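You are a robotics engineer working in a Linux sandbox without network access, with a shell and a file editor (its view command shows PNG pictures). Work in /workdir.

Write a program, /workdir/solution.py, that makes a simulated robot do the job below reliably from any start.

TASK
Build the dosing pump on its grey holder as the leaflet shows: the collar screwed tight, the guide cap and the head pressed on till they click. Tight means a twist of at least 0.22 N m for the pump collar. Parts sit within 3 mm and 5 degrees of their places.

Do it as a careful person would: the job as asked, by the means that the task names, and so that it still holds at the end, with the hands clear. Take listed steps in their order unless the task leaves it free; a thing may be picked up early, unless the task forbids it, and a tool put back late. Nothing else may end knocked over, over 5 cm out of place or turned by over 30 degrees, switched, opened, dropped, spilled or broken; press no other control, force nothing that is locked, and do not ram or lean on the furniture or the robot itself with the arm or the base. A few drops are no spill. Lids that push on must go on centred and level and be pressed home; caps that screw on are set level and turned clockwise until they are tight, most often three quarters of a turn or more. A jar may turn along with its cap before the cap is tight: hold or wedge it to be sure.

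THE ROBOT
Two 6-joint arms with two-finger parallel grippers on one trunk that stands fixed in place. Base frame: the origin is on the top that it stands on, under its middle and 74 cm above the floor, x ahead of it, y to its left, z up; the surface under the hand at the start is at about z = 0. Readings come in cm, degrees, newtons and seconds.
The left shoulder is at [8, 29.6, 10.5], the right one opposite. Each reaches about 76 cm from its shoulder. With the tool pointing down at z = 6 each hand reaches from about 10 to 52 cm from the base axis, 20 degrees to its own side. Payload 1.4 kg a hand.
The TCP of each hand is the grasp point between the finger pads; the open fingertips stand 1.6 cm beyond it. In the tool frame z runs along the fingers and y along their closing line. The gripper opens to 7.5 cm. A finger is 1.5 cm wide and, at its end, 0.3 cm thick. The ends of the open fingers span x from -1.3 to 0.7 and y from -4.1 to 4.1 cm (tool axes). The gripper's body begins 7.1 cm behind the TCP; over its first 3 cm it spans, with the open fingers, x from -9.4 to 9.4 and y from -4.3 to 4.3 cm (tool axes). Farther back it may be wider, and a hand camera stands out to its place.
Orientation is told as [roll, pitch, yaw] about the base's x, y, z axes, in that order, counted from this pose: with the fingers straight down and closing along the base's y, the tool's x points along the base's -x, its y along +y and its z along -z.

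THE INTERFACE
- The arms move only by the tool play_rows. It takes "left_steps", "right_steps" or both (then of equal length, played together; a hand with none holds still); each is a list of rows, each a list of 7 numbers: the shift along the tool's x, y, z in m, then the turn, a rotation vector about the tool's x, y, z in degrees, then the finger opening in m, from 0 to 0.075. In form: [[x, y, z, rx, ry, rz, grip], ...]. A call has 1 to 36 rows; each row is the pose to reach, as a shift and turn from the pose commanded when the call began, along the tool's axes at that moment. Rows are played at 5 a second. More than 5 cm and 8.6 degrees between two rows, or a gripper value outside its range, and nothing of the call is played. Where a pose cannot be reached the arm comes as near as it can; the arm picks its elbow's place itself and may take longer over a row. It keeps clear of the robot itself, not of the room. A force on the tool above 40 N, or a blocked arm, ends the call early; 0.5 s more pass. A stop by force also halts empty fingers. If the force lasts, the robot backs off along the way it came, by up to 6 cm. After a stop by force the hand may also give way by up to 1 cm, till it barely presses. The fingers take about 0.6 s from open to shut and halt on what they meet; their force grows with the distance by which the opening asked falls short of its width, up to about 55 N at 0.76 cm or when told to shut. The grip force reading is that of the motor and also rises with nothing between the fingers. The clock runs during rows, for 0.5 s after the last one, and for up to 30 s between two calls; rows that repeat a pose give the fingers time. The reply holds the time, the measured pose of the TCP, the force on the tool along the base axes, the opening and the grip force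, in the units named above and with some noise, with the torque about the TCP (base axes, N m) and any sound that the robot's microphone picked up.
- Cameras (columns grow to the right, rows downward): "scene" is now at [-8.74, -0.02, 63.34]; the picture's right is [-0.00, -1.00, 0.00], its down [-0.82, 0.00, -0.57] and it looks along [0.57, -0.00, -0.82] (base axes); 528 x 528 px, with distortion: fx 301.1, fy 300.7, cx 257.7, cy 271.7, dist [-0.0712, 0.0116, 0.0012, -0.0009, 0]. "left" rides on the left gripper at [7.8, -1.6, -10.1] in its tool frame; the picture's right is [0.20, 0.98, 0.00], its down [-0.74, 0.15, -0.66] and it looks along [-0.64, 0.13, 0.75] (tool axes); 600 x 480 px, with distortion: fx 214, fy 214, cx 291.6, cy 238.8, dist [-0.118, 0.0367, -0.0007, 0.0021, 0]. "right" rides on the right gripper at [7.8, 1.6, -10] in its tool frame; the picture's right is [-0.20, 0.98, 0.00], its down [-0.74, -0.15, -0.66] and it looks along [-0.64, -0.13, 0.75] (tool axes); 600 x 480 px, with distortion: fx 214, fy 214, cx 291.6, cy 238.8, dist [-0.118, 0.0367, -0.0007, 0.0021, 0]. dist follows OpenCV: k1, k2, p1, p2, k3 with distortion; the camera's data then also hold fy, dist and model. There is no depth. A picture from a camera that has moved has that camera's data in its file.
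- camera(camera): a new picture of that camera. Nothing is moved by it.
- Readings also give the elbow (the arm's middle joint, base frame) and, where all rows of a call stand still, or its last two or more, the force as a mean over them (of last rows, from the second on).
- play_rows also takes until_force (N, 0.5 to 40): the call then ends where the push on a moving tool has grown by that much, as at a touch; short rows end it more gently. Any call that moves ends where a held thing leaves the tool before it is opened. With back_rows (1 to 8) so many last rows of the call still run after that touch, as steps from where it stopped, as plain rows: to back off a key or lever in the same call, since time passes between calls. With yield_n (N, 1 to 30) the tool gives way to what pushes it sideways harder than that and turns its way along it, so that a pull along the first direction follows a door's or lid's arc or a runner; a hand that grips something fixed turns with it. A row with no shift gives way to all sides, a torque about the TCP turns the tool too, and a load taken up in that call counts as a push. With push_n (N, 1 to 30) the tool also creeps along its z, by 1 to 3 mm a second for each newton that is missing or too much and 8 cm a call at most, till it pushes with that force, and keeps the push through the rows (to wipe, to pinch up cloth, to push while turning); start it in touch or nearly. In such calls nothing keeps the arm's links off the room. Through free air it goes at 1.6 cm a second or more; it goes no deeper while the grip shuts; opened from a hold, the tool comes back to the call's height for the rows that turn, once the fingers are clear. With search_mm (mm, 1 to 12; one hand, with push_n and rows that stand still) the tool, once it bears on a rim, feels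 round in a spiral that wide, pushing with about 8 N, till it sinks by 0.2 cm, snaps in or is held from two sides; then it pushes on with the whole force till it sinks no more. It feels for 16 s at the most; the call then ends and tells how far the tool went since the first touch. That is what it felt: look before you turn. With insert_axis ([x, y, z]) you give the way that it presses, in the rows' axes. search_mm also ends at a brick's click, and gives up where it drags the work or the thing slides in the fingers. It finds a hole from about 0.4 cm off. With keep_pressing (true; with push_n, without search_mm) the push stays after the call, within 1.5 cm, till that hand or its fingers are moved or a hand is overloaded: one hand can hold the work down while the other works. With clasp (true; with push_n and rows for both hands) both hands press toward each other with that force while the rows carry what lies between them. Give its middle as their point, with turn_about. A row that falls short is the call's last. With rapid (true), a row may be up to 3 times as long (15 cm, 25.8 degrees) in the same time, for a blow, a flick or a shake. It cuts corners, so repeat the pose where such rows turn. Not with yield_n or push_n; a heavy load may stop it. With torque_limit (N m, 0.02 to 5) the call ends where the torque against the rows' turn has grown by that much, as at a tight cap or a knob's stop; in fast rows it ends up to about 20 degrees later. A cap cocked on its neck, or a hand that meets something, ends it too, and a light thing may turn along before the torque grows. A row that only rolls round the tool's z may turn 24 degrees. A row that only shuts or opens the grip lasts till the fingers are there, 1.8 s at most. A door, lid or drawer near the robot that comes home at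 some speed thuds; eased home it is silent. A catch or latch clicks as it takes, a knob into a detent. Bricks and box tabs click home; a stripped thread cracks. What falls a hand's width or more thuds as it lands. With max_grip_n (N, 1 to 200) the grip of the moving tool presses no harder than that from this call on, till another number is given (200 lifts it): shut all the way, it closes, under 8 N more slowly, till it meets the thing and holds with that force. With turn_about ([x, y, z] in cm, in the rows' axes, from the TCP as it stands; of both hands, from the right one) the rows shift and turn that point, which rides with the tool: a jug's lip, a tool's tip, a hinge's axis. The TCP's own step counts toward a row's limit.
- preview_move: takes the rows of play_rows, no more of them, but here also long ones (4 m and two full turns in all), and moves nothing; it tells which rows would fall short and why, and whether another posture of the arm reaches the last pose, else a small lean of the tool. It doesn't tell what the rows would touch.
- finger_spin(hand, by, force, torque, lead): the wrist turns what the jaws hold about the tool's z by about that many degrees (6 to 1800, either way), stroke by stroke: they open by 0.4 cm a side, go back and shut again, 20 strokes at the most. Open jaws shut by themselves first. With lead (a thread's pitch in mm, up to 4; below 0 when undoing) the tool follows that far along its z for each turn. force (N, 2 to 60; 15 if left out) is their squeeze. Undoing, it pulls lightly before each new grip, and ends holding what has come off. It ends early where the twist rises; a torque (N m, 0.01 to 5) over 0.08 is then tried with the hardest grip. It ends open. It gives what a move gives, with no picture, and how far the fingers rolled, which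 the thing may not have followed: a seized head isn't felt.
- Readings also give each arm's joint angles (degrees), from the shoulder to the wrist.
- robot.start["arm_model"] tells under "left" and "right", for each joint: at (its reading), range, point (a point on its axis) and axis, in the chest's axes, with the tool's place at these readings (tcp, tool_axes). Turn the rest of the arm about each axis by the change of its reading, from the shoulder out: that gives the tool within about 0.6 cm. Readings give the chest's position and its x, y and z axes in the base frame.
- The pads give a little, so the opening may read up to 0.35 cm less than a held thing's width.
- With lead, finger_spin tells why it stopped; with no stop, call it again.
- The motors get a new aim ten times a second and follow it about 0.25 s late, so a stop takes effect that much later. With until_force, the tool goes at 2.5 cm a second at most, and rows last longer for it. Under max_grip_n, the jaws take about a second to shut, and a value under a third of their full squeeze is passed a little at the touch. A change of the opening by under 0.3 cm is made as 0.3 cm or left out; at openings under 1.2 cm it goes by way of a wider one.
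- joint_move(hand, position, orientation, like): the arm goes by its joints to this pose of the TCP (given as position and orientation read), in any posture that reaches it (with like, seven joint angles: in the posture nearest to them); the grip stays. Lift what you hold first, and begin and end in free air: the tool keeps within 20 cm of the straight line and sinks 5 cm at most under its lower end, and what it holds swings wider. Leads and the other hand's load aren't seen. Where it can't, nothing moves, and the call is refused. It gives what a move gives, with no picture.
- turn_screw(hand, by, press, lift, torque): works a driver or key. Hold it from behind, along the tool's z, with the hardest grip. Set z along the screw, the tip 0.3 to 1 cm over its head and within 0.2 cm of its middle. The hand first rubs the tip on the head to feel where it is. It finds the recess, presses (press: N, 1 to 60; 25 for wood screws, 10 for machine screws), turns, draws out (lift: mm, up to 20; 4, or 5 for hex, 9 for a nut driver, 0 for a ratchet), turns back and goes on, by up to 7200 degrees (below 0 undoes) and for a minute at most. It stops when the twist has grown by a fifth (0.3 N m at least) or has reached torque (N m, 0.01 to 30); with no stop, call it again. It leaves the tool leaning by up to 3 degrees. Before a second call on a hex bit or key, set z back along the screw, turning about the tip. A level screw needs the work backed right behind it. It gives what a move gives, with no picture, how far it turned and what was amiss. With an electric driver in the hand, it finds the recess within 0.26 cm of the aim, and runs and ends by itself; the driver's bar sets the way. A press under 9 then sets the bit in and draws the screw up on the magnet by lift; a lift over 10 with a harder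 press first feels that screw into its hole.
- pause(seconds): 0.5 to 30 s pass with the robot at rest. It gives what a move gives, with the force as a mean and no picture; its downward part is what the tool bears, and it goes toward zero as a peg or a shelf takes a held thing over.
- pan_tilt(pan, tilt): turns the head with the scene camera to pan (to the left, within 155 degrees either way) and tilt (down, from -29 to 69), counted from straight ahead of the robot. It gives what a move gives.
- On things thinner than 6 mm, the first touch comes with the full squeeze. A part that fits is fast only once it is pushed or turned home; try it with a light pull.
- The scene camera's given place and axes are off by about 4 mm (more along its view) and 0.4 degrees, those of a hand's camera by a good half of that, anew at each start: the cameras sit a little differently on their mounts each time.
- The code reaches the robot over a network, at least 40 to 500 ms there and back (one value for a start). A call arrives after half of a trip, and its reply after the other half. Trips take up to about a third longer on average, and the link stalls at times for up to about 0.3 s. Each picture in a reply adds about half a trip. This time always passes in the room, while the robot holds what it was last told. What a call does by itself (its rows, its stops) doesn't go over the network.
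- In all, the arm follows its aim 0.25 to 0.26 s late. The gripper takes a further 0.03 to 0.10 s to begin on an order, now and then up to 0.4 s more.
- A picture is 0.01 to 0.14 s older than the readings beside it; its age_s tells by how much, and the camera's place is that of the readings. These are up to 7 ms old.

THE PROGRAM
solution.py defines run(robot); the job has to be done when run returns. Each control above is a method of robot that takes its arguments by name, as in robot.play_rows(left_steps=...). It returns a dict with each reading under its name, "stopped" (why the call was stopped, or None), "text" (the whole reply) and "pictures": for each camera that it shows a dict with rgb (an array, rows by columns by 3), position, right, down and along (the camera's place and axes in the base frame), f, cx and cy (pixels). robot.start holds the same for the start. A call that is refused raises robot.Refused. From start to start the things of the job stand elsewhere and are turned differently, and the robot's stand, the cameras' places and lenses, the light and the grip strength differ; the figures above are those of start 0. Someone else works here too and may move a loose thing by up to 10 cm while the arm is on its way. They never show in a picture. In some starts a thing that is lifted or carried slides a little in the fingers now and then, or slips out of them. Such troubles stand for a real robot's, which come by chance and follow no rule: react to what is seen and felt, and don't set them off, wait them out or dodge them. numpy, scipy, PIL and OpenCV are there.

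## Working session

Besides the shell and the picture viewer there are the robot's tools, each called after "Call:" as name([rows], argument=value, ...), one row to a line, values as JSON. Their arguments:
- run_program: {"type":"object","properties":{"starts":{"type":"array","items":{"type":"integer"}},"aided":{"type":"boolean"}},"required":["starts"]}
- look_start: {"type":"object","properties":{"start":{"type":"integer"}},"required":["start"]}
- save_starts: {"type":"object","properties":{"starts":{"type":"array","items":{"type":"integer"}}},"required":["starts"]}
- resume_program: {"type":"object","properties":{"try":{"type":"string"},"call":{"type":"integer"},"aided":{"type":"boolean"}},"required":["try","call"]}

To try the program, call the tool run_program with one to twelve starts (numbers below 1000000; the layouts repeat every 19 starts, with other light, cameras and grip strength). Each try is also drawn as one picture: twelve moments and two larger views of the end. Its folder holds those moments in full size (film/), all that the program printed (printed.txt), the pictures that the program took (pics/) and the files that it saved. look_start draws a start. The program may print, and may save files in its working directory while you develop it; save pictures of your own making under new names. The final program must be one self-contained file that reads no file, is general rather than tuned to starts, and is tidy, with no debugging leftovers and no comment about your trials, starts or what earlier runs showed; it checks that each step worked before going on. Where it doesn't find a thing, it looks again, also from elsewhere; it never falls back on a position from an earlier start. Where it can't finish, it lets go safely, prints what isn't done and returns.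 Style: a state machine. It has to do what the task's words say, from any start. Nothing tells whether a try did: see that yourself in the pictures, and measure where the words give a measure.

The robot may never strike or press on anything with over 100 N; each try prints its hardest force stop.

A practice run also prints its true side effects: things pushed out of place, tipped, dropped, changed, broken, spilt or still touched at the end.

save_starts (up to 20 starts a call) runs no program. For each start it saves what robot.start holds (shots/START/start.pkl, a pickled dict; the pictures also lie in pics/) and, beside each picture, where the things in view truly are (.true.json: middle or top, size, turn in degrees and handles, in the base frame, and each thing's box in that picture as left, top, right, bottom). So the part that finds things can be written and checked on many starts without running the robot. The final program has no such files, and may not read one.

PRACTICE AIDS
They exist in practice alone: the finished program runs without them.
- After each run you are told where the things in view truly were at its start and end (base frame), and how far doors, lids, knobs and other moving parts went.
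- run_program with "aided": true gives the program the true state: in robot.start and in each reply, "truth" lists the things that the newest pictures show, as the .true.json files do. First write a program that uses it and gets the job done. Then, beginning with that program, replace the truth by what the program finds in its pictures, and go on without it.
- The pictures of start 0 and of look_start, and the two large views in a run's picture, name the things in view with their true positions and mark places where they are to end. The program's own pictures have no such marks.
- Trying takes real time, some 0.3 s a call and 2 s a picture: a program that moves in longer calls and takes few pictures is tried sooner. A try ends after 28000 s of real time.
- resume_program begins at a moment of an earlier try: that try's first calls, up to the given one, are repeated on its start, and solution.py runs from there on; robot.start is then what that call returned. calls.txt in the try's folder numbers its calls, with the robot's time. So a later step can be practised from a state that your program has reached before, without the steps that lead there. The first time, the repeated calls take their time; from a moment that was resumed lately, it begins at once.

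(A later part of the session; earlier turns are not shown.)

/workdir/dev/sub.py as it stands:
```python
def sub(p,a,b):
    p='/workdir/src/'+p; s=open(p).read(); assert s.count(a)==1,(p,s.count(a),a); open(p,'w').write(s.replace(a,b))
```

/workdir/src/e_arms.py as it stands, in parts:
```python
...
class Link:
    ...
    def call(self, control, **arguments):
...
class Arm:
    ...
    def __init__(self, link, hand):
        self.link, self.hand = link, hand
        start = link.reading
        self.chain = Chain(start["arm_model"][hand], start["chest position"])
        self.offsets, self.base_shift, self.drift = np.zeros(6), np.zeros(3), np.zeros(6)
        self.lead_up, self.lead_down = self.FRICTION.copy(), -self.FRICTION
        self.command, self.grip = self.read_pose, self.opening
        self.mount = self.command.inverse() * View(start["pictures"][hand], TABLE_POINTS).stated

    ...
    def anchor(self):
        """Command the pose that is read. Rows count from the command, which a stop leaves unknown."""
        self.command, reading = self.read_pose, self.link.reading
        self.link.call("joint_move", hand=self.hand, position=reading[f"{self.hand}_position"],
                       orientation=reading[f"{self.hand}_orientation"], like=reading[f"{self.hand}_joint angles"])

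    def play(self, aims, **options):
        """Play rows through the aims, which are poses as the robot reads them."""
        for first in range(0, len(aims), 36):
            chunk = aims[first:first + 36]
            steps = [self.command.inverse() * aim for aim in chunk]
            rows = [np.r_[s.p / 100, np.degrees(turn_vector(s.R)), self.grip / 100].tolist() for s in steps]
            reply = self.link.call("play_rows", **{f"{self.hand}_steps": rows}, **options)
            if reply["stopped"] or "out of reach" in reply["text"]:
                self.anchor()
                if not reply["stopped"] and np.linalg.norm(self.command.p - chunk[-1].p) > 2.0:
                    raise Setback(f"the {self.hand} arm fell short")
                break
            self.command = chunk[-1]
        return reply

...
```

```bash
cd /workdir && cat src/c_sight.py
```

```text
# ---------------------------------------------------------------- pictures

PAINTS = ("wood", "grey", "black", "white", "pale", "steel", "red", "blue", "hand")
NOTHING = -1
SWELL = {"ball": 1.5, "spring": 2.0}


def ramp(x, low, high):
    return np.clip((x - low) / (high - low), 0.0, 1.0)


def sample(image, uv):
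    uv = np.asarray(uv, np.float32)
    flat = uv.reshape(-1, 2)
    width = 1024
    padded = np.resize(flat, (-(-len(flat) // width) * width, 2)).reshape(-1, width, 2)
    got = cv2.remap(image, padded, None, cv2.INTER_LINEAR, borderMode=cv2.BORDER_REPLICATE)
    return got.reshape((-1,) + image.shape[2:])[:len(flat)].reshape(uv.shape[:-1] + image.shape[2:])


def paint_match(paint, colour):
    """How well colours (1, 1, 1 is the table's) fit a paint, from 0 to 1."""
    r, g, b = colour[..., 0], colour[..., 1], colour[..., 2]
    light = (r + g + b) / 3
    warm, rosy = (r - b) / (light + 0.05), (r - g) / (light + 0.05)
    if paint == "red":
        return ramp(rosy, 0.6, 1.1) * ramp((g - b) / (light + 0.05), 0.3, 0.15)
    if paint == "blue":
        return ramp(-warm, 0.35, 0.7)
    if paint == "wood":
        return ramp(warm, 0.25, 0.55) * ramp((g - b) / (light + 0.05), 0.06, 0.16)
    plain = ramp(np.abs(warm), 0.5, 0.25)
    if paint == "black":
        return ramp(light, 0.6, 0.35) * ramp(np.abs(r - b), 0.25, 0.12)
    if paint in ("grey", "hand"):
        return plain * ramp(light, 1.35, 1.1)
    if paint == "white":
        return plain * ramp(light, 0.5, 0.8)
    return ramp(np.ptp(colour, axis=-1) / (light + 0.05), 0.9, 0.45)


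class View:
    """One picture with its lens, its colours scaled by the table's, and its camera's pose."""

    def __init__(self, picture, table_points):
        self.f = np.array([picture["f"], picture.get("fy", picture["f"])])
        self.centre = np.array([picture["cx"], picture["cy"]])
        self.dist = np.array(picture.get("dist", np.zeros(5)), float)
        axes = np.column_stack([picture["right"], picture["down"], picture["along"]])
        self.stated = self.pose = Pose(picture["position"], squared_up(axes))
        rgb = cv2.GaussianBlur(np.asarray(picture["rgb"], np.float32), (0, 0), 0.6)
        self.size = np.array(rgb.shape[1::-1])
        self.hidden = np.zeros(rgb.shape[:2], np.float32)
        self.colour = rgb / self._table_colour(rgb, table_points)

    def _table_colour(self, rgb, table_points):
        uv = self.project(table_points)
        seen = sample(rgb, uv[self.shows(uv)]) if self.shows(uv).sum() > 30 else rgb[::8, ::8].reshape(-1, 3)
        light = seen.mean(1)
        plain = seen[(np.ptp(seen, axis=1) < 0.25 * light) & (light > 0.6 * np.percentile(light, 75))]
        return np.median(plain if len(plain) else seen, axis=0).astype(np.float32)

    def project(self, points):
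        c = self.pose.to_local(points)
        x, y = np.moveaxis(c[..., :2] / np.maximum(c[..., 2:], 1e-3), -1, 0)
        r2 = np.minimum(x * x + y * y, 9.0)
        k1, k2, p1, p2, k3 = self.dist
        gain = 1 + r2 * (k1 + r2 * (k2 + r2 * k3))
        u = x * gain + 2 * p1 * x * y + p2 * (r2 + 2 * x * x)
        v = y * gain + p1 * (r2 + 2 * y * y) + 2 * p2 * x * y
        return np.where(c[..., 2:] > 0.5, np.stack([u, v], -1) * self.f + self.centre, -1e4)

    def rays(self, uv):
        lens = np.array([[self.f[0], 0, self.centre[0]], [0, self.f[1], self.centre[1]], [0, 0, 1]])
        xy = cv2.undistortPointsIter(np.asarray(uv, float).reshape(-1, 1, 2), lens, self.dist, None, None,
                                     (cv2.TERM_CRITERIA_COUNT, 20, 0)).reshape(-1, 2)
        return unit(np.c_[xy, np.ones(len(xy))]) @ self.pose.R.T

    def shows(self, uv, margin=3):
        inside = ((uv >= margin) & (uv < self.size - 1 - margin)).all(-1)
        return inside & (sample(self.hidden, uv) < 0.5)


class Body:
    traced = True

    def __init__(self, name, pose, solids=None):
        self.name, self.pose, self.solids = name, pose, solids or SHAPES[name]

    @property
    def clouds(self):
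        return [self.pose.to_world(surface_points([solid])) for solid in self.solids]


class Fingers(Body):
    """The fingers that ride with a hand camera; they only hide things."""

    name, traced = "fingers", False

    def __init__(self, view, mount, opening):
        self.view, self.offset, self.solids = view, mount.inverse(), finger_solids(opening) + [GRIPPER]

    @property
    def pose(self):
        return self.view.pose * self.offset


def cast(bodies, eye, rays):
    """For each ray the distance, body index, paint index and face of what it meets first."""
    far = np.full(len(rays), np.inf)
    who, paint, face = (np.full(len(rays), NOTHING) for _ in range(3))
    for i, body in enumerate(bodies):
        for j, solid in enumerate(body.solids):
            frame = body.pose * solid.frame
            t, side = solid.cast(frame.to_local(eye), rays @ frame.R)
            nearer = t < far
            far[nearer], who[nearer], paint[nearer] = t[nearer], i, PAINTS.index(solid.paint)
            face[nearer] = 100 * j + side[nearer]
    return far, who, paint, face


class Outline:
    """The visible contour points of bodies in a view, with the paints on their two sides."""

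    def __init__(self, view, bodies, spacing=3.0):
        eye = view.pose.p
        points, tangents, owner, solid_of = [], [], [], []
        for i, body in enumerate(bodies):
            for j, solid in enumerate(body.solids if body.traced else ()):
                frame = body.pose * solid.frame
                step = spacing * np.linalg.norm(frame.p - eye) / view.f[0]
                p, t = solid.edges(frame.to_local(eye), step)
                points.append(frame.to_world(p))
                tangents.append(t @ frame.R.T)
                owner.append(np.full(len(p), i))
                solid_of.append(np.full(len(p), j))
        self.points, self.owner, self.solid = np.vstack(points), np.concatenate(owner), np.concatenate(solid_of)
        tangents = np.vstack(tangents)
        self.uv = view.project(self.points)
        along = unit(view.project(self.points + 0.01 * tangents) - self.uv)
        self.normal = np.c_[along[:, 1], -along[:, 0]]
        self.across = unit(np.cross(tangents, self.points - eye))
        flip = ((view.project(self.points + 0.01 * self.across) - self.uv) * self.normal).sum(1) < 0
        self.across[flip] *= -1
        self.keep(view.shows(self.uv))
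        self._sort_sides(view, bodies)

    def keep(self, mask):
        for name, value in vars(self).items():
            setattr(self, name, value[mask])

    def of(self, owner):
        self.keep(self.owner == owner)
        return self

    def _sort_sides(self, view, bodies):
        """Drop hidden points and mere creases; turn the normals to point away from the owner."""
        eye = view.pose.p
        reach = np.linalg.norm(self.points - eye, axis=1)

        def beside(pixels):
            return cast(bodies, eye, unit(self.points - eye + self.across * (pixels * reach / view.f[0])[:, None]))

        a, b = beside(-0.01), beside(0.01)
        gap_a, gap_b = np.minimum(a[0] - reach, 99), np.minimum(b[0] - reach, 99)
        own_a = (a[1] == self.owner) & (np.abs(gap_a) < 0.35)
        own_b = (b[1] == self.owner) & (np.abs(gap_b) < 0.35)
        swap = own_b & ~(own_a & (a[3] // 100 == self.solid))
        self.normal[swap] *= -1
        self.across[swap] *= -1
        self.inner, self.outer = np.where(swap, b[2], a[2]), np.where(swap, a[2], b[2])
        solid_inside = np.where(swap, b[3], a[3]) // 100
        gap_outside = np.where(swap, gap_a, gap_b)
        contour = (gap_outside > 0.6) | ((self.inner != self.outer) & (gap_outside > -0.35))
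        clear = (beside(-1.5)[2] == self.inner) & (beside(1.5)[2] == self.outer)
        self.keep((own_a | own_b) & (solid_inside == self.solid) & contour & clear & (self.inner != PAINTS.index("pale")))

    def plausibility(self, inside, outside):
        """How well colours on the two sides of candidate edges (points by candidates) fit the paints."""
        score = np.ones(inside.shape[:2], np.float32)
        brighter = inside.mean(-1) - outside.mean(-1)
        for inner, outer in set(zip(self.inner, self.outer)):
            rows = (self.inner == inner) & (self.outer == outer)
            paint, behind = PAINTS[inner], PAINTS[outer] if outer != NOTHING else None
            s = paint_match(paint, inside[rows])
            if behind is not None:
                s = s * paint_match(behind, outside[rows])
            if paint == behind:
                s = s * 0.6 * ramp(brighter[rows], 0.0, 0.05)
            elif paint in ("wood", "red", "blue"):
                s = s * (1 - paint_match(paint, outside[rows]))
            elif paint in ("black", "hand"):
                s = s * ramp(-brighter[rows], 0.0, 0.1)
            elif paint == "grey" and behind is None:
                s = s * 0.6 * ramp(-brighter[rows], 0.0, 0.1)
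            elif paint == "white":
                s = s * (0.25 + 0.75 * ramp(brighter[rows], 0.0, 0.05))
            score[rows] = s
        return score

    def measure(self, view, span):
        """Offset along each normal to the likeliest edge within span pixels, and its weight."""
        offsets = np.arange(-span - 2.5, span + 2.6, 0.5)
        line = self.uv[:, None] + offsets[:, None] * self.normal[:, None]
        side = self.normal[:, None, ::-1] * [1, -1]
        colour = sum(sample(view.colour, line + k * side) for k in (-1, 0, 1)) / 3
        slope = np.linalg.norm(colour[:, 5:-3] - colour[:, 3:-5], axis=-1)
        left, mid, right = slope[:, :-2], slope[:, 1:-1], slope[:, 2:]
        places = offsets[5:-5]
        score = self.plausibility(colour[:, 1:-9], colour[:, 9:-1]) * mid / (mid + 0.08)
        score *= (mid >= left) & (mid > right) & (mid > 0.025)
        clear = sample(view.hidden, line[:, 5:-5]) < 0.5
        sharp = ramp(mid, 0.05, 0.13) * clear * (score > 0)
        outermost = np.cumprod(1 - 0.8 * np.c_[sharp[:, 1:], 0 * sharp[:, 0]][:, ::-1], axis=1)[:, ::-1]
        score *= np.where(self.inner[:, None] == PAINTS.index("steel"), sharp * outermost, clear)
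        best = (score * np.exp(-0.5 * (places / (span + 0.5)) ** 2)).argmax(1)
        rows = np.arange(len(best))
        l, m, r = left[rows, best], mid[rows, best], right[rows, best]
        return places[best] + 0.25 * (l - r) / np.minimum(l - 2 * m + r, -1e-6), score[rows, best]

    def best_shift(self, view, span):
        """The shift in the picture, up to span pixels, at which the whole outline fits best."""
        best = np.zeros(2)
        for reach, step in ((span, 2.0), (2.0, 1.0)) if len(self.uv) else ():
            ticks = np.arange(-reach, reach + 0.1, step)
            shifts = best + np.array(list(itertools.product(ticks, ticks)))
            uv = self.uv[:, None] + shifts
            inside = sample(view.colour, uv - 2 * self.normal[:, None])
            outside = sample(view.colour, uv + 2 * self.normal[:, None])
            contrast = np.linalg.norm(inside - outside, axis=-1)
            score = (self.plausibility(inside, outside) * contrast / (contrast + 0.2)).mean(0)
            best = shifts[(score * (1 - 0.1 * (shifts ** 2).sum(1) / span ** 2)).argmax()]
        return best


class Prior:
    """A belief about a pose, alone or relative to another item's, with its spread in given axes.

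    The spread of the shift is that of the pivot, a point in the item's own frame.
    """

    def __init__(self, item, pose, shift, twist, axes=None, parent=None, pivot=(0, 0, 0)):
        self.item, self.pose, self.parent, self.pivot = item, pose, parent, Pose(pivot)
        self.axes = np.eye(3) if axes is None else axes
        self.weights = 1 / np.r_[np.broadcast_to(shift, 3), np.radians(np.broadcast_to(twist, 3))]

    def rows(self, slot):
        base = self.parent.pose if self.parent else Pose()
        weigh = self.weights[:, None] * np.kron(np.eye(2), (base.R @ self.axes).T)
        jacobian, now = np.zeros((6, 6 * len(slot))), self.item.pose * self.pivot
        for item, sign in ((self.item, 1), (self.parent, -1)):
            if item in slot:
                carry = np.eye(6)
                carry[:3, 3:] = np.cross(np.eye(3), now.p - item.pose.p).T
                jacobian[:, slot[item]] = sign * weigh @ carry
        return jacobian, weigh @ now.step_to(base * self.pose * self.pivot)


def without_swell(rows, root, pixels):
    """Weighted equations of an outline that, as a whole, may look some pixels too wide or too narrow."""
    total = root @ root + 1e-9
    rows = (rows - (1 - 1 / np.sqrt(1 + pixels ** 2 * total)) * (root ** 2 @ rows) / total) * root[:, None]
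    return rows[:, :-1], rows[:, -1]


def fit(views, bodies, priors, spans=(6, 4, 2.5, 2), shifts=None):
    """Move the views and bodies that have priors until the outlines lie on the pictures' edges.

    shifts gives first guesses, as pixels for (view, body). Returns for each (view, body) the
    share of its outline that was found and how many points that outline has.
    """
    items = list(dict.fromkeys(prior.item for prior in priors))
    slot = {item: slice(6 * i, 6 * i + 6) for i, item in enumerate(items)}
    support = {}
    for span in ((0,) if shifts else ()) + tuple(spans):
        marks = []
        for view in views:
            o = Outline(view, bodies)
            if not len(o.uv):
                continue
            if span:
                offset, weight = o.measure(view, span)
            else:
                guess = np.array([shifts.get((view, bodies[i]), (np.nan, np.nan)) for i in o.owner])
                offset, weight = np.nan_to_num((guess * o.normal).sum(1)), np.isfinite(guess[:, 0]) * 0.2
            local = np.zeros_like(o.points)
            for i, body in enumerate(bodies):
                local[o.owner == i] = body.pose.to_local(o.points[o.owner == i])
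            marks.append((view, o, local, o.uv + offset[:, None] * o.normal, weight))
        for _ in range(4):
            blocks = [prior.rows(slot) for prior in priors]
            for view, o, local, goal, weight in marks:
                for i, body in enumerate(bodies):
                    mine = o.owner == i
                    if not mine.any():
                        support[view, body] = (0.0, 0)
                        continue
                    points = body.pose.to_world(local[mine])
                    uv = view.project(points)
                    miss = ((goal[mine] - uv) * o.normal[mine]).sum(1)
                    moved = view.project(points[:, None] + 1e-3 * np.eye(3)) - uv[:, None]
                    pull = (moved * o.normal[mine, None]).sum(-1) * 1e3
                    jacobian = np.zeros((len(points), 6 * len(items)))
                    for item, sign in ((body, 1), (view, -1)):
                        if item in slot:
                            jacobian[:, slot[item]] = sign * np.c_[pull, np.cross(points - item.pose.p, pull)]
                    scale = 0.3 * span if span else 50.0
                    root = np.sqrt(weight[mine] / (1 + (miss / scale) ** 2)) / 0.8
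                    blocks.append(without_swell(np.c_[jacobian, miss], root, SWELL.get(body.name, 0.3)))
                    support[view, body] = (np.mean((np.abs(miss) < 1.0) & (weight[mine] > 0.12)), int(mine.sum()))
            jacobian, miss = np.vstack([b[0] for b in blocks]), np.concatenate([b[1] for b in blocks])
            step = np.linalg.solve(jacobian.T @ jacobian, jacobian.T @ miss)
            for item in items:
                item.pose = item.pose.stepped(step[slot[item]])
    return support
```

```bash
cd /workdir && cat src/d_find.py; cat dev/harness.py dev/stub.py dev/build.py dev/sub.py
```

```text
# ---------------------------------------------------------------- finding things

# A paint's colour on a wall and on a top, where the table's is 1, 1, 1.
LOOKS = np.array([{
    "wood": ((0.65, 0.42, 0.3), (1.05, 0.68, 0.42)), "grey": ((0.6, 0.62, 0.66), (0.8, 0.83, 0.88)),
    "black": ((0.3, 0.3, 0.3), (0.3, 0.3, 0.3)), "white": ((1.05, 1.05, 1.05), (1.42, 1.42, 1.42)),
    "pale": ((1.22, 1.22, 1.22), (1.4, 1.4, 1.4)), "steel": ((0.78, 0.78, 0.78), (0.95, 0.95, 0.95)),
    "red": ((0.95, 0.22, 0.25), (1.3, 0.33, 0.37)), "blue": ((0.25, 0.55, 0.88), (0.45, 0.82, 1.27)),
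    "hand": ((0.3, 0.3, 0.3), (0.3, 0.3, 0.3))}[paint] for paint in PAINTS])
COLOURED, PLAIN = ("collar", "cap", "head", "cage"), ("piston", "barrel", "gasket", "spring", "ball")
SURE, LIKELY = 0.72, 0.48
BENCH_LOW, BENCH_HIGH = np.array([2.0, -42.0]), np.array([58.0, 42.0])
SPOTS = np.stack(np.meshgrid(*map(np.arange, BENCH_LOW, BENCH_HIGH, (0.4, 0.4)), [0.0], indexing="ij"), -1)[:, :, 0]
LEAFLET = [Hull("white", [(x, y, z) for x, z in ((0, 0), (11.5, 27), (15, 0)) for y in (-21, 21)])]


def blur(image, pixels):
    return cv2.GaussianBlur(np.asarray(image, np.float32), (0, 0), pixels)


def surface_points(solids):
    return np.vstack([s.frame.to_world(s.edges(np.array([70.0, 50.0, 9.0]), 1.2)[0]) if not isinstance(s, Hull)
                      else s.corners for s in solids])


def silhouette(view, clouds, margin):
    """A mask of the convex outlines of some clouds of points, grown by margin pixels."""
    mask = np.zeros(view.size[::-1], np.uint8)
    for cloud in clouds:
        uv = view.project(cloud)
        uv = uv[uv[:, 0] > -9e3].astype(np.int32)
        if len(uv):
            cv2.fillConvexPoly(mask, cv2.convexHull(uv), 1)
    return cv2.dilate(mask, cv2.getStructuringElement(cv2.MORPH_ELLIPSE, (2 * margin + 1,) * 2)) > 0


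def on_table(view, uv, height=0.0):
    """The points at some height that pixels show; far off for those that look upwards."""
    rays = view.rays(uv)
    return view.pose.p + rays * ((height - view.pose.p[2]) / np.minimum(rays[:, 2], -1e-3))[:, None]


def within_bench(points, margin=0.0):
    return ((points[..., :2] > BENCH_LOW - margin) & (points[..., :2] < BENCH_HIGH + margin)).all(-1)


def find_leaflet(view):
    """The leaflet, by its foot: a long line beyond which the picture turns bright. None if there is none."""
    light = view.colour.mean(-1)

    def brightening(pose, across):
        x, y = np.meshgrid([0.7, -0.6, -1.2, -1.8], across)
        seen = sample(light, view.project(pose.to_world(np.stack([x, y, 0 * x], -1))))
        return seen[:, 0] - seen[:, 1:].max(1)

    lines = [Pose((x, 0, 0), about_z(yaw)) for x in np.arange(40, 64, 0.4) for yaw in range(-12, 13)]
    steps = [np.percentile(brightening(line, np.arange(-18, 18.1, 1.0)), 30) for line in lines]
    line, step = lines[np.argmax(steps)], max(steps)
    if step < 0.03:
        return None
    across = np.arange(-40, 40.1, 0.5)
    middle = across[np.convolve(ramp(brightening(line, across), 0, step) - 0.5, np.ones(85), "same").argmax()]
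    return Body("leaflet", line * Pose((-0.8, middle, 0)), LEAFLET)


def features(ratio, steel=0.0):
    """How a picture, scaled by its ground, departs from it: in colour and in fine ripple."""
    light = ratio.mean(-1)
    ripple = blur(np.abs(light - blur(light, 1.5)), 1.2) + steel
    return np.dstack([blur(ratio, 0.7) - 1, 7 * np.maximum(ripple - 0.012, 0)]).astype(np.float32)


class Template:
    """A shape drawn into a small box of a view."""

    def __init__(self, view, body, low, high):
        grid = np.stack(np.meshgrid(*map(np.arange, low, high)), -1)
        rays = view.rays(grid)
        far, _, self.paint, _ = (a.reshape(grid.shape[:2]) for a in cast([body], view.pose.p, rays))
        points = rays.reshape(grid.shape[:2] + (3,)) * np.minimum(far, 1e3)[..., None]
        down, right = (np.diff(points, axis=axis, prepend=0, append=0) for axis in (0, 1))
        steps = [np.where(np.linalg.norm(a, axis=-1, keepdims=True) < np.linalg.norm(b, axis=-1, keepdims=True), a, b)
                 for a, b in ((down[:-1], down[1:]), (right[:, :-1], right[:, 1:]))]
        top = np.abs(unit(np.cross(*steps))[..., 2:])
        self.colour = LOOKS[self.paint, 0] * (1 - top) + LOOKS[self.paint, 1] * top
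        self.window = cv2.dilate((self.paint != NOTHING).astype(np.float32), np.ones((3, 3)), iterations=4)

    def features(self, ground):
        ratio = np.where(self.paint[..., None] == NOTHING, 1.0, self.colour / ground)
        return features(blur(ratio, 0.8), 0.06 * blur(self.paint == PAINTS.index("steel"), 1.0))


class Sighting(NamedTuple):
    score: float
    body: Body


class Foreground:
    """What a view shows in front of the table, the boards and the leaflet, where no clouds of points hide it."""

    PAD = 200

    def __init__(self, view, clouds, boards, sheets):
        self.view, colour = view, view.colour
        self.open = ~silhouette(view, clouds, 3)
        coarse = np.stack(np.meshgrid(*[np.arange(1.5, size, 4) for size in view.size]), -1)
        near = within_bench(on_table(view, coarse), 12.0).reshape(coarse.shape[:2])
        self.open &= cv2.resize(near.astype(np.uint8), tuple(view.size), interpolation=cv2.INTER_NEAREST) > 0
        light = colour.mean(-1)
        plain = (np.ptp(colour, axis=-1) < 0.25 * light) & (light > 0.5)
        self.bare = ~silhouette(view, boards + sheets, 3)
        inner = np.ones((7, 7), bool)
        board = ndimage.binary_erosion(silhouette(view, boards, 0), inner[2:, 2:])
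        sheet = ndimage.binary_erosion(silhouette(view, sheets, 0), inner)
        sheet &= ndimage.binary_erosion(plain & (light > 0.75), inner[4:, 4:])
        self.grounds, self.features = [], np.zeros(colour.shape[:2] + (4,), np.float32)
        for area, typical in ((self.bare, plain), (board, paint_match("wood", colour) > 0.5), (sheet, plain)):
            usual = area & typical & self.open
            if usual.sum() > 100:
                self.features[area] = features(self._over_ground(usual))[area]
                self.grounds.append((area, np.median(colour[usual], axis=0)))

    def _over_ground(self, usual):
        """The picture divided by the smooth colour of some of its pixels, odd ones left out."""
        colour, weight = self.view.colour, usual
        mean = np.r_[np.median(colour[usual], axis=0), 1.0].astype(np.float32)
        for tolerance in (0.2, 0.1, 0.1):
            small = cv2.resize(np.dstack([colour, np.ones_like(usual)]) * weight[..., None], None, fx=0.25, fy=0.25,
                               interpolation=cv2.INTER_AREA)
            small = cv2.resize(blur(small, 2.5) + 0.02 * blur(small, 8.0) + 1e-4 * mean, tuple(self.view.size))
            ratio = colour / small[..., :3] * small[..., 3:]
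            weight = usual & (np.abs(ratio.mean(-1) - 1) < tolerance)
        return ratio

    def close(self, body):
        """Leave out a body that has been recognised."""
        self.open &= ~silhouette(self.view, body.clouds, 1)

    def tiles(self, paint, size):
        """Middles of the squares of the picture in which something of a paint may be."""
        colour = self.view.colour
        fitting = paint_match(paint, colour) > 0.7 if paint in ("red", "blue", "wood") else np.ptp(colour, axis=-1) < 0.3
        rows, columns = np.nonzero(fitting & self.open & (np.linalg.norm(self.features, axis=-1) > 0.17))
        squares, counts = np.unique(np.c_[columns, rows] // size, axis=0, return_counts=True)
        return squares[counts > 5] * size + size // 2

    def _padded(self, image):
        return cv2.copyMakeBorder(image, *[self.PAD] * 4, cv2.BORDER_CONSTANT)

    def _box(self, corner, shape):
        return tuple(slice(first + self.PAD, first + self.PAD + size) for first, size in zip(corner[::-1], shape))

    def _scores(self, template, corner, span, layers):
        """How well the template fits, from 0 to 1, at each shift up to span pixels."""
        box = self._box(corner - span, np.add(template.window.shape, 2 * span))
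        sums = np.zeros((4, 2 * span + 1, 2 * span + 1))
        for weight, seen, ground in layers:
            if weight[box].any():
                expected = template.features(ground)
                sums += [cv2.matchTemplate(image, kernel, cv2.TM_CCORR) for image, kernel in (
                    (seen[box], expected), ((seen[box] ** 2).sum(-1), template.window),
                    (weight[box], (expected ** 2).sum(-1)), (weight[box], np.float32(template.paint != NOTHING)))]
        shared, there, wanted, shown = np.maximum(sums, 1e-3)
        likeness = shared / np.sqrt((there + 0.002 * template.window.sum()) * wanted)
        return likeness * ramp(shared / wanted, 0.1, 0.5) * ramp(shown / (template.paint != NOTHING).sum(), 0.15, 0.75) ** 0.5

    def likeness(self, name, stance, spots, span=22):
        """How much the picture looks like a shape with its middle over each spot, and how much of that it shows."""
        view, layers = self.view, []
        for area, ground in self.grounds:
            weight = np.float32(area & self.open)
            layers.append([self._padded(weight), self._padded(self.features * weight[..., None]), ground])
        points = stance.to_world(surface_points(SHAPES[name]))
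        lift, scores = UP * (points[:, 2].max() / 2), self._padded(np.zeros(self.open.shape, np.float32))
        for pixel in self.tiles(SHAPES[name][0].paint, 2 * span):
            spot = on_table(view, pixel, lift[2])[0] - lift
            uv = view.project(points + spot)
            low, high = np.floor(uv.min(0)).astype(int) - 4, np.ceil(uv.max(0)).astype(int) + 5
            if within_bench(spot, 12.0) and (high - low).max() < 170:
                template = Template(view, Body(name, stance.shifted(spot)), low, high)
                scores[self._box(pixel - span, (2 * span + 1,) * 2)] = self._scores(template, low, span, layers)
        uv = view.project(spots + lift)
        shown = sample(blur(self.open, 2.0), uv) * view.shows(uv)
        return sample(scores, uv + self.PAD) * shown, shown

    def contours(self, name, spots):
        """The same by edges alone, for an upright round shape whose colour says little."""
        view, body = self.view, Body(name, Pose())
        dy, dx = np.gradient(blur(np.log(view.colour.mean(-1) + 0.02), 0.6))
        grain = blur(np.dstack([dy * dy - dx * dx, -2 * dx * dy]) / (dx * dx + dy * dy + 0.008 ** 2)[..., None], 0.8)
        grain = np.float32(np.dstack([grain, np.ones_like(dx)]) * self.open[..., None])
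        away = (spots - view.pose.p) * [1, 1, 0]
        bands = np.round(4 * np.log(np.maximum(np.linalg.norm(away, axis=-1), 5))) * view.shows(view.project(spots + 5 * UP))
        score, shown = np.zeros((2,) + bands.shape)
        for band in np.unique(bands[bands > 0]):
            eye, here = np.array([-np.exp(band / 4), 0, view.pose.p[2]]), bands == band
            points, tangents = map(np.vstack, zip(*[solid.edges(eye, 0.9) for solid in body.solids]))
            aside = 0.03 * unit(np.cross(tangents, points - eye))
            depths = [cast([body], eye, unit(points + side - eye))[0] for side in (aside, -aside)]
            near, far = np.sort(depths, axis=0) - np.linalg.norm(points - eye, axis=1)
            rim, ahead = (np.abs(near) < 0.4) & (far > 1), unit(away[here])
            axes = np.stack([ahead, np.cross(UP, ahead), 0 * ahead + UP], 1)
            points = spots[here, None] + points[rim] @ axes
            uv = view.project(points)
            u, v = np.moveaxis(unit(view.project(points + 0.05 * tangents[rim] @ axes) - uv), -1, 0)
            seen = sample(grain, uv) * view.shows(uv)[..., None]
            score[here] = 1.35 * (seen[..., 0] * (u * u - v * v) + seen[..., 1] * 2 * u * v).mean(1)
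            shown[here] = seen[..., 2].mean(1)
        return score, shown

    def close_strangers(self):
        """Leave out the coloured things that are left, and tell their centres, radii and heights."""
        view, things = self.view, []
        colour, eye = view.colour, view.pose.p
        vivid = self.open & self.bare & (np.ptp(colour, axis=-1) > 0.6 * colour.mean(-1) + 0.1)
        self.open &= ~ndimage.binary_dilation(vivid, iterations=4)
        for hue in range(3):
            labels, count = ndimage.label(ndimage.binary_closing(vivid & (colour.argmax(-1) == hue), iterations=2))
            for label in np.flatnonzero(np.bincount(labels.ravel())[1:] > 20) + 1:
                spots = on_table(view, np.argwhere(labels == label)[:, ::-1]) - eye
                ranges, angles = np.hypot(*spots.T[:2]), np.arctan2(spots[:, 1], spots[:, 0])
                radius = np.ptp(angles) * ranges.min() / 2 + 0.2
                centre = eye + about_z(np.degrees(angles.min() + angles.max()) / 2)[:, 0] * (ranges.min() + radius)
                height = eye[2] * (1 - (ranges.min() + radius) / ranges.max())
                if radius < 6 and within_bench(centre, 4.0):
                    things.append((centre, radius + 0.6, 1.3 * height + 1.0))
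        return things


def radius_of(name):
    return np.linalg.norm(surface_points(SHAPES[name][:1])[:, :2], axis=1).max()


def stances(name):
    """The ways in which a shape may stand, as poses with its middle over the origin."""
    return [Pose((0, 0, 0), about_z(yaw)) for yaw in range(0, 360, 15 if name == "head" else 360)]


def locate(grounds, name, spots, free):
    """The free spot at which the views agree best that a shape is."""
    best = Sighting(0.0, None)
    for stance in stances(name):
        by_edges = name == "barrel"
        scores, shown = np.swapaxes([ground.contours(name, spots) if by_edges else ground.likeness(name, stance, spots)
                                     for ground in grounds], 0, 1)
        nearby, shown = ndimage.maximum_filter([scores, shown], (1, 1, 3, 3)).sum(1)
        merit = (0.9 * nearby + 0.1 * scores.sum(0)) / np.maximum(shown, min(len(grounds), 2)) * free
        at = np.unravel_index(merit.argmax(), merit.shape)
        if merit[at] > best.score:
            best = Sighting(merit[at], Body(name, stance.shifted(spots[at])))
    return best
"""dev wrapper: logs calls, fits; checkpoints at each state; optional truth for finding"""
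import lib, pickle, os, time, traceback, copy
from lib import *
class Proxy:
    def __init__(s,robot,n=0): s.r=robot; s.start=robot.start; s.Refused=robot.Refused; s.n=n; s.log=[]; s.truth={}; s.note(robot.start)
    def note(s,r):
        for t in r.get('truth') or []:
            if t['name']!='leaflet' or t['centre'][1]<40: s.truth[t['name']]=t
    def __getattr__(s,name):
        def f(**k):
            r=getattr(s.r,name)(**k); s.n+=1; s.note(r)
            s.log.append((s.n,name,k,dict(r)))
            extra=[l for l in r['text'].split('\n') if l.split(':')[0] not in KNOWN and 'joints allow' not in l and l!='taken']
            if r['stopped'] or extra: print(f'   [{s.n} {name}]',r['stopped'],extra)
            return r
        return f
KNOWN={'time_s','chest position','chest axes','head pan, tilt'}|{h+'_'+k for h in('left','right') for k in('position','orientation','force','ft_torque','opening','finger_force','joint angles','elbow','mean force')}
G={'px':None,'k':0,'state':'','draw':True,'job':None}
_fit=lib.fit
def fit_logged(views,bodies,priors,*a,**k):
    sup=_fit(views,bodies,priors,*a,**k)
    if G['draw'] and any(b.name not in('holder','tray','fingers') and b not in G['job'].bench.built for b in bodies):
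        t=time.process_time(); os.makedirs('fits',exist_ok=True); G['k']+=1
        ims=[overlay(v,bodies,420,span=2) for v in views]
        lab=[' '.join(f'{b.name[:4]}{sup[v,b][0]*100:.0f}' for b in bodies if (v,b) in sup and sup[v,b][1]) for v in views]; G['sup']=sup
        sheet(ims,len(ims),f"fits/{G['px'].n:04d}_{G['state']}_{G['k']}.jpg",lab)
    return sup
lib.fit=fit_logged
def wrap_method(cls,name,after):
    f=getattr(cls,name)
    def g(self,*a,**k):
        r=f(self,*a,**k); after(self,r,*a,**k); return r
    g.__name__=name; setattr(cls,name,g)
def true_of(name):
    n={v:k for k,v in TN.items()}[name]; t=G['px'].truth.get(n)
    return t and f"true {t['centre']} tilt {t['tilt']} z {t['foot_top_z']}"+(f" yaw {t['yaw']}" if name=='head' else '')
def save_job(job,state):
    r=job.link.robot; rd=job.link.reading; job.link.robot=None; job.link.reading={k:v for k,v in rd.items() if k!='pictures'}
    os.makedirs('ck',exist_ok=True); pickle.dump((job,state,G['px'].truth),open(f"ck/{G['px'].n}.pkl",'wb')); job.link.robot=r; job.link.reading=rd
def drive(robot,resume=None,stop=None,state=None,setup=None,quiet=False):
    out=sys.stdout
    if quiet: sys.stdout=open('out.txt','w',buffering=1)
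    if resume:
        run,n=resume; px=Proxy(robot,n); job,name,truth=pickle.load(open(glob.glob(f'/workdir/runs/{run}*/ck/{n}.pkl')[0],'rb')); job.link.robot=px
        px.truth={**truth,**px.truth}; name=state or name
    else:
        px=Proxy(robot); job=lib.Job(px); name='start'
    G['px']=px; G['job']=job
    if setup: setup(job)
    try:
        while name:
            G['state']=name+'_'+(job.todo[0].part if job.todo else ''); save_job(job,name)
            print(f"== {px.n} t={job.link.reading['time_s']} cpu={time.process_time():.0f} {G['state']}")
            if stop and stop(job,name): break
            if G['state']=='done_barrel' and G.get('peek'): job.peek()
            nxt=job.advance(getattr(job,name)) if hasattr(job,'advance') else getattr(job,name)()
            name=nxt.__name__ if nxt else None
    except Exception: print(traceback.format_exc()[-1500:])
    finally:
        pickle.dump(px.log,open('log.pkl','wb')); sys.stdout=out
        if quiet:
            L=open('out.txt').read().split('\n'); print(*[l[:150] for l in L if l and (l[0] not in ' =' or 'File' in l)][:14],'END',G['state'],sep='\n')
    return job
def verbose():
    J=lib.Job
    wrap_method(J,'measure_held',lambda s,r,**k:print('  held',s.held.pose.p-s.on_axis(0),f'tilt {s.held.pose.tilt:.1f} yaw {s.held.pose.yaw:.0f} sup',np.array(r),'in',s.in_hand.p,f'o {s.arm.opening}','F',s.link.reading[s.arm.hand+'_force'],true_of(s.held.name)))
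    wrap_method(J,'sight_part',lambda s,r,b,*a:print('  part',b.pose.p,f'sup {r:.2f} toolerr',s.arm.pose.p-s.grasp.pose(s.step,b.pose).p,true_of(b.name)))
    wrap_method(J,'approach',lambda s,r:s.grasp and print('  grasp',s.arm.hand,np.array(s.grasp[1:]),'radial',round(s.arm.heading_to(s.arm.pose.p))))
    wrap_method(lib.Arm,'calibrate',lambda s,r,*a:print('  cal',s.hand,s.offsets,s.base_shift,f'max {r:.1f}'))
    wrap_method(lib.Arm,'set_grip',lambda s,r,*a:print('  grip',a,s.opening,s.link.reading[s.hand+'_finger_force']))
    wrap_method(lib.Arm,'slide',lambda s,r,g,*a,**k:print('     slide err',s.pose.p-g.p))
    wrap_method(lib.Arm,'nudge',lambda s,r,p,g,ax,*a,**k:print('     nudge err',(s.pose.to_world(p)-g)[ax]))

    wrap_method(J,'scan',lambda s,r,g:print('  scan',len(g),' '.join(f"{n[:4]}({b.pose.p[0]:.0f},{b.pose.p[1]:.0f})" for n,b in s.bench.loose.items())))
    wrap_method(J,'sight_on_pump',lambda s,r,h:print('  built',r.body.name,r.body.pose.p-s.on_axis(0),f'tilt {r.body.pose.tilt:.1f} yaw {r.body.pose.yaw:.1f} {r.score:.2f}',true_of(r.body.name)))
    wrap_method(lib.Arm,'anchor',lambda s,r:print('     anchor',s.hand))
    wrap_method(J,'note',lambda s,r,e:isinstance(e,ValueError) and print(traceback.format_exc()[-900:]))
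    wrap_method(J,'stroke',lambda s,r,*a,**k:s.arm.grip==0 and print('   stroke',f'{s.swing:.1f} twist {s.twist:.2f} free {np.median(s.free_twists or [0]):.2f}',s.bench.built[-1].pose.p-s.on_axis(0),true_of('collar')))
    wrap_method(J,'sight_stem',lambda s,r:print('  stem',r[0]-s.on_axis(0),round(r[1],2),true_of('piston')))
    wrap_method(lib.Arm,'follow',lambda s,r,*a,**k:k.get('load') is not None and print('   load',k['load'][2],(s.pose*G['job'].in_hand).p-G['job'].on_axis(0),round((s.pose*G['job'].in_hand).tilt,1),r[s.hand+'_force']))
import sys
sys.path.insert(0,'/workdir/dev')
from harness import *
def run(robot):
    verbose(); drive(robot,quiet=True)
import glob
open('/workdir/solution.py','w').write(''.join(open(f).read() for f in sorted(glob.glob('/workdir/src/*.py'))))
def sub(p,a,b):
    p='/workdir/src/'+p; s=open(p).read(); assert s.count(a)==1,(p,s.count(a),a); open(p,'w').write(s.replace(a,b))
```

```bash
cd /workdir/dev && cat > /tmp/e1.py <<'EOF'
from sub import sub
sub('e_arms.py',"self.command, self.grip = self.read_pose, self.opening","self.command, self.grip = self.read_pose, min(self.opening, self.WIDEST)")
sub('e_arms.py','''        self.command, reading = self.read_pose, self.link.reading
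        self.link.call("joint_move", hand=self.hand, position=reading[f"{self.hand}_position"],
                       orientation=reading[f"{self.hand}_orientation"], like=reading[f"{self.hand}_joint angles"])
''','''        pose, reading = self.read_pose, self.link.reading
        with contextlib.suppress(Setback):
            self.link.call("joint_move", hand=self.hand, position=reading[f"{self.hand}_position"],
                           orientation=reading[f"{self.hand}_orientation"], like=reading[f"{self.hand}_joint angles"])
            self.command = pose
''')
sub('e_arms.py','''                self.anchor()
                if not reply["stopped"] and''','''                self.command = self.read_pose
                self.anchor()
                if not reply["stopped"] and''')
EOF
python /tmp/e1.py; cat ev.py; cat t21.py; cat rep.py; cat lib.py | head -120
```

```text
"""replay picks and held measurements against truth"""
import lib
from lib import *
import re,collections
H={'gasket':.4,'barrel':8.4,'ball':1.56,'cage':1.8,'spring':3.0,'piston':7.6,'collar':2.1,'cap':2.0}
RN={v:k for k,v in TN.items()}
def evaluate(run,parts):
    log=load(run+'/',0)[0]; S=states(run,r'\w+'); rows=[]
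    for i,(n,s) in enumerate(S):
        part=s.split('_')[-1]
        if not s.startswith('pick') or part not in parts or i+2>=len(S) or not S[i+2][1].startswith('align'): continue
        job=replay(run,n,log); R=job.link.robot; arm=job.arm; body=job.bench.loose[part]; stand=body.pose
        for b in job.bench.loose.values(): b.solids=SHAPES[b.name]
        hp=job.bench.holder.pose.p; off=np.r_[hp[:2]-[33 if hp[0]>30.5 else 28,0 if hp[1]>-2.5 else -5],0]
        cams=[m for m in range(n+1,S[i+1][0]+1) if m in log and log[m][0]=='camera']; views=[]; sh=[]; track=[]
        for m,span in zip(cams,(24,8,6,4)):
            if NEW: sh.append(job.sight_part(body,stand,views,span))
            else:
                seen=body.pose; sh.append(job.sight_part(body,stand,span))
                if span==4 and sh[-1]<.3: body.pose=seen
            track.append(body.pose)
        job.in_hand=arm.pose.inverse()*body.pose; job.in_hand.p[1]+=job.grasp.aside-job.in_hand.to_world(UP*job.step.tip)[1]
        first=job.in_hand.to_world(UP*H[part]/2); firsts=[(arm.pose.inverse()*p).to_world(UP*H[part]/2)-first for p in track]
        job.held=job.bench.loose.pop(part); arm.grip=0
        for a in job.arms: a.drift=np.zeros(6)
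        end=next(m for m,x in S[i+1:] if x.split('_')[0] not in('carry','align','insert')); errs=[]; m=S[i+2][0]
        while m<end-1:
            m+=1
            if m in log and m+1 in log and log[m][0]==log[m+1][0]=='camera' and log[m][1]['camera']==arm.hand and log[m-1][0]!='camera':
                while R.n<m-1:
                    R.n+=1
                    if R.n in log and 'left_position' in log[R.n][2]: job.link.reading=log[R.n][2]
                try: shares=job.measure_held(settled=bool(errs))
                except Setback: break
                t=[t for k in(m,m+1) for t in log[k][2]['truth'] if t['name']==RN[part]]
                if t:
                    true=np.array(t[0]['centre'])+off
                    if not errs: e0=first-arm.pose.to_local(true)
                    errs.append(job.held.pose.to_world(UP*H[part]/2)-true)
        if not errs: continue
        E=np.array(errs); xy=np.linalg.norm(E[:,:2],axis=1)
        rows.append((part,np.linalg.norm(e0),xy.mean(),xy.max(),np.abs(E[:,2]).max()))
        if VERB or np.linalg.norm(e0)>.45 or xy.max()>.4 or np.abs(E[:,2]).max()>.45: print(run[1:3]+run[9:],part,'pick',e0.round(1),min(sh).round(2),'xy',xy.round(1),'z',E[:,2].round(1),flush=True)
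    return rows
NEW='views' in Job.sight_part.__code__.co_varnames[:Job.sight_part.__code__.co_argcount]; VERB=False
RUNS=['025_start20','025_start24','025_start25','026_start20','026_start21','026_start22','026_start28']
def main(parts,runs=RUNS):
    import multiprocessing as mp
    with mp.Pool(2) as p: rows=sum(p.starmap(evaluate,[(r,parts) for r in runs]),[])
    for part in parts:
        A=np.array([r[1:] for r in rows if r[0]==part])
        if len(A): print(f'{part:7} n{len(A)} pick {A[:,0].mean():.2f}/{A[:,0].max():.2f} xy {A[:,1].mean():.2f}/{A[:,2].max():.2f} z {A[:,3].mean():.2f}/{A[:,3].max():.2f}')
if __name__=='__main__': main(sys.argv[1:] or list(H))
from lib import *
import re
ims=[];lab=[]
for run in sys.argv[1:]:
    txt=open(f'/workdir/runs/{run}/out.txt').read()
    for n,part in re.findall(r'== (\d+) t=\S+ cpu=\S+ done_(ball|cage|spring)',txt):
        job=pickle.load(open(f'/workdir/runs/{run}/ck/{n}.pkl','rb'))[0]
        v,share=job.peeked; c=v.project(job.on_axis(10.15)).astype(int); print(c,v.project(job.on_axis(3)))
        im=np.clip(v.colour*150,0,255).astype(np.uint8)
        ims.append(im[::-1,::-1]); lab.append(f'{part} {share:.2f} '+str((v.pose.p-job.on_axis(0)).round(1)))
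sheet(ims,3,'/workdir/view/a.png',lab)
import re,sys,glob,collections
"""compact per-part report of runs"""
for d in sorted(sum((glob.glob(f'/workdir/runs/{a}*') for a in sys.argv[1].split(',')),[])):
    rows=collections.OrderedDict(); part=state=None
    for l in open(d+'/out.txt'):
        m=re.match(r'== (\d+) t=\S+ cpu=\S+ (\w+)_(\w*)',l)
        if m: state,part=m.group(2),m.group(3); r=rows.setdefault(part,dict(n=m.group(1),sup=[],held=[],x=[])); continue
        if l.startswith('  part'): r['sup'].append(re.search(r'sup (\S+)',l).group(1)[2:])
        elif l.startswith('  grasp'): m=re.match(r'  grasp (\w)\w+ \[\s*(\S+)\s+(\S+).*radial (\S+)',l); r['x'].append(f'{m.group(1)}{float(m.group(2))-float(m.group(4)):.0f}/{float(m.group(3)):.0f}')
        elif l.startswith('  held'):
            m=re.match(r'  held \[(.*?)\] tilt (\S+) yaw (\S+) sup \[(.*?)\].* o (\S+)',l); p=[float(x) for x in m.group(1).split()]; t=re.search(r'tilt (\d+) z \[(\S+),',l)
            r['held'].append((p,m.group(2),'/'.join(f'{float(x)*100:.0f}' for x in m.group(4).split()),m.group(5),t and t.groups()))
        elif l.startswith('  built'): r['x'].append(re.sub(r'\s+',' ',re.sub(r'true \[.*?\]|yaw \S+|tilt |\[|\]','',l.split(part)[1])).strip())
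        elif l.startswith('     anchor'): r['a']=r.get('a',0)+1
        elif l.startswith('   load'): r['load']=l.split()[1]
        elif l.startswith('   stroke'): r['tw']=' '.join(l.split()[2:6])
        elif (l[0] not in ' =' or l.startswith('   [')) and 'torque g' not in l: r['x'].append(l.strip()[:70] if 'heard' not in l else l[l.index('heard')+6:][:12])
    print(d.split('/')[-1])
    for part,r in rows.items():
        if not r['held'] and not r['x'] or len(sys.argv)>2 and part not in sys.argv[2:]: continue
        h=r['held']; e=h[-1] if h else None
        print(f" {r['n']:>3} {part[:4]} {min(r['sup'] or ['-'])} o{h[0][3]} {len(h)}x {h[0][2]}>{e[2]} d{(e[0][0]**2+e[0][1]**2)**.5:.2f} z{e[0][2]:.2f} t{e[1]} T{e[4] and '/'.join(e[4])}" if h else f" {r['n']} {part}",f"a{r.get('a',0)}",r.get('load',''),r.get('tw',''),'|'.join(r['x'][:6]))
import glob,sys,pickle,json
sys.path.insert(0,'/workdir/dev')
for _f in sorted(glob.glob('/workdir/src/*.py')): exec(compile(open(_f).read(),_f,'exec'))
from sheet import sheet,pics
np.set_printoptions(precision=2,suppress=True,linewidth=200)
TP=np.array([(x,y,0.) for x in np.arange(10,50,1.5) for y in np.arange(-32,30,1.5)])
TN={'gasket':'gasket','pump barrel':'barrel','valve ball':'ball','ball cage':'cage','pump spring':'spring','piston':'piston','pump collar':'collar','guide cap':'cap','pump head':'head'}
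def true_bodies(things):
    B={}
    for t in things:
        if t['name'] in TN:
            n=TN[t['name']]; p=np.array(t['centre'],float); p[2]=t['foot_top_z'][0] if n!='ball' else p[2]-.8
            R=about_z(t['yaw']) if n=='head' else np.eye(3)
            if n=='head': p-=R[:,0]*2.5
            B[n]=Body(n,Pose(p,R))
    return B
def overlay(view,bodies,zoom=3,box=None,span=2,pad=15):
    o=Outline(view,bodies); im=np.clip(view.colour*150,0,255).astype(np.uint8)
    if not len(o.uv): return im
    off,w=o.measure(view,span)
    if box is None: box=np.r_[np.maximum(o.uv.min(0)-pad,0),np.minimum(o.uv.max(0)+pad,view.size)].astype(int)
    if zoom>20: zoom=zoom/max(box[2]-box[0],box[3]-box[1])
    im=cv2.resize(im[box[1]:box[3],box[0]:box[2]],None,fx=zoom,fy=zoom,interpolation=cv2.INTER_CUBIC)
    for uv,n,d,k in zip(o.uv,o.normal,off,w):
        a=(uv-box[:2]+.5)*zoom-.5; b=(uv+n*d-box[:2]+.5)*zoom-.5
        cv2.circle(im,tuple((a*8).astype(int)),10,(0,255,0) if k>.12 and abs(d)<1 else (255,0,255),-1,cv2.LINE_AA,3)
        if k>.12: cv2.line(im,tuple((a*8).astype(int)),tuple((b*8).astype(int)),(255,255,0),1,cv2.LINE_AA,3)
    return im[::-1,::-1] if view.f[0]<260 else im
def dims(views,bodies,span=2.5,acc=None,show=True):
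    acc={} if acc is None else acc
    for v in views:
        o=Outline(v,bodies,1.5)
        if not len(o.uv): continue
        off,w=o.measure(v,span)
        for k in np.flatnonzero(w>.2):
            b=bodies[o.owner[k]]; s=b.solids[o.solid[k]]; F=b.pose*s.frame; L=F.to_local(o.points[k])
            if isinstance(s,Lathe):
                r=np.hypot(*L[:2]); on=np.abs(s.a-[r,L[2]]).max(1)<1e-6
                key=(b.name,int(o.solid[k]),'circ' if on.any() else 'side',round(r,2),round(L[2],2) if on.any() else -1)
                D=np.array([[L[0]/r,L[1]/r,0],[0,0,1]])@F.R.T
            elif isinstance(s,Hull): continue
            elif 0:
                e=[0 if abs(L[a]-s.ends[0,a])<1e-6 else 1 if abs(L[a]-s.ends[1,a])<1e-6 else -1 for a in range(3)]
                a=0 if e[0]>=0 else 1
                if e[2]<0: continue
                key=(b.name,int(o.solid[k]),'xy'[a],round(abs(L[a]),2),round(L[2],2)); D=np.array([np.eye(3)[a]*np.sign(L[a]),[0,0,1]])@F.R.T
            else:
                key=(b.name,0,'ball',s.radius,-1); D=np.array([unit(L),[0,0,0]])@F.R.T
            J=(v.project(o.points[k]+1e-3*D)-o.uv[k])@o.normal[k]*1e3
            acc.setdefault(key,[]).append((J[0],J[1],off[k],w[k]))
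    if show:
        for key in sorted(acc):
            A=np.array(acc[key])
            if len(A)<12: continue
            x=np.zeros(2)
            for _ in range(5):
                ww=A[:,3]/(1+((A[:,2]-A[:,:2]@x)/.5)**2); H=(A[:,:2].T*ww)@A[:,:2]+np.eye(2)*30
                x=np.linalg.solve(H,(A[:,:2].T*ww)@A[:,2])
            print(*key,len(A),'dr,dz',x,'sd',np.sqrt(np.diag(np.linalg.inv(H))))
    return acc
def tool_of(log,i,c):
    for j in range(i,-1,-1):
        r=log[j][2]
        if c+'_position' in r: return Pose(r[c+'_position'],tool_axes(*r[c+'_orientation'])),r
def load(run,ck=None):
    d=sorted(glob.glob(f'/workdir/runs/{run}*' if not run.endswith('/') else f'/workdir/runs/{run}'))[0]; log={n:(name,k,r) for n,name,k,r in pickle.load(open(d+'/log.pkl','rb'))}
    cks=sorted(int(f.split('/')[-1][:-4]) for f in glob.glob(d+'/ck/*.pkl'))
    job=pickle.load(open(f'{d}/ck/{ck if ck is not None else cks[-1]}.pkl','rb'))[0]
    return log,job
def view_at(log,job,n):
    name,k,r=log[n]; c=k['camera']; v=View(r['pictures'][c],TP)
    if c!='scene':
        a=[a for a in job.arms if a.hand==c][0]; rd=next((log[m][2] for m in range(n,0,-1) if m in log and c+'_opening' in log[m][2]),job.link.reading); v.joints=a.chain.solve(Pose(rd[c+'_position'],tool_axes(*rd[c+'_orientation']))); v.pose=a.pose_at(v.joints)*a.mount
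        o=next((log[m][2][c+'_opening'] for m in range(n,0,-1) if m in log and c+'_opening' in log[m][2]),7.5); v.fingers=Fingers(v,a.mount,o)
    return v
def raw(log,ns,out='/workdir/view/a.png',cols=3,box=None,zoom=1):
    ims=[]
    for n in ns:
        c=log[n][1]['camera']; im=log[n][2]['pictures'][c]['rgb']; im=im if c=='scene' else im[::-1,::-1]
        if box: im=im[box[1]:box[3],box[0]:box[2]]
        ims.append(cv2.resize(np.ascontiguousarray(im),None,fx=zoom,fy=zoom,interpolation=cv2.INTER_CUBIC))
    sheet(ims,cols,out,[f"{n} {log[n][1]['camera']}" for n in ns])
def truth_of_start(s):
    th={}
    for c in ['scene','left','right']:
        for t in json.load(open(f'/workdir/shots/{s%19}/pics/000_{c}.true.json'))['things']: th.setdefault(t['name'],t)
    return th
def job_at(log,job,n):
    m=next(m for m in range(n,0,-1) if m in log and 'left_position' in log[m][2]); job.link.reading=log[m][2]
    c=log[n][1]['camera']; v=View(log[n][2]['pictures'][c],TP); v.camera=c
    if c!='scene':
        a=[a for a in job.arms if a.hand==c][0]; v.joints=a.q; v.pose=a.pose*a.mount; v.fingers=Fingers(v,a.mount,a.opening)
    return v
def draw_bodies(v,bodies,posts=()):
    im=np.clip(v.colour*150,0,255).astype(np.uint8)
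    for b in bodies:
        for c in b.clouds[:3]:
            uv=v.project(c); uv=uv[uv[:,0]>-9e3].astype(np.int32)
            if len(uv): cv2.polylines(im,[cv2.convexHull(uv)],True,(255,255,0),1)
    for p in posts:
        a=np.linspace(0,6.28,20); c=np.array([p.frame.p+[p.radius*np.cos(t),p.radius*np.sin(t),z] for t in a for z in(0,p.top)])
        uv=v.project(c); uv=uv[uv[:,0]>-9e3].astype(np.int32)
        if len(uv): cv2.polylines(im,[cv2.convexHull(uv)],True,(255,0,255),1)
    return im
class Replay:
    class Refused(Exception): pass
    def __init__(s,log,n): s.log,s.n=log,n
    def __getattr__(s,name):
        def f(**k):
            while True:
                s.n+=1; nm,kk,r=s.log[s.n]
                if nm==name and kk.get('camera')==k.get('camera'): return r
                if 'left_position' in r: s.job.link.reading=r
        return f
def replay(run,n,log=None):
    log=log or load(run+'/',0)[0]
    job,state,truth=pickle.load(open(f'/workdir/runs/{run}/ck/{n}.pkl','rb')); job.link.robot=Replay(log,n); job.link.robot.job=job
    return job
def states(run,pat):
    import reTraceback (most recent call last):
  File "/tmp/e1.py", line 1, in <module>
    from sub import sub
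ModuleNotFoundError: No module named 'sub'
```

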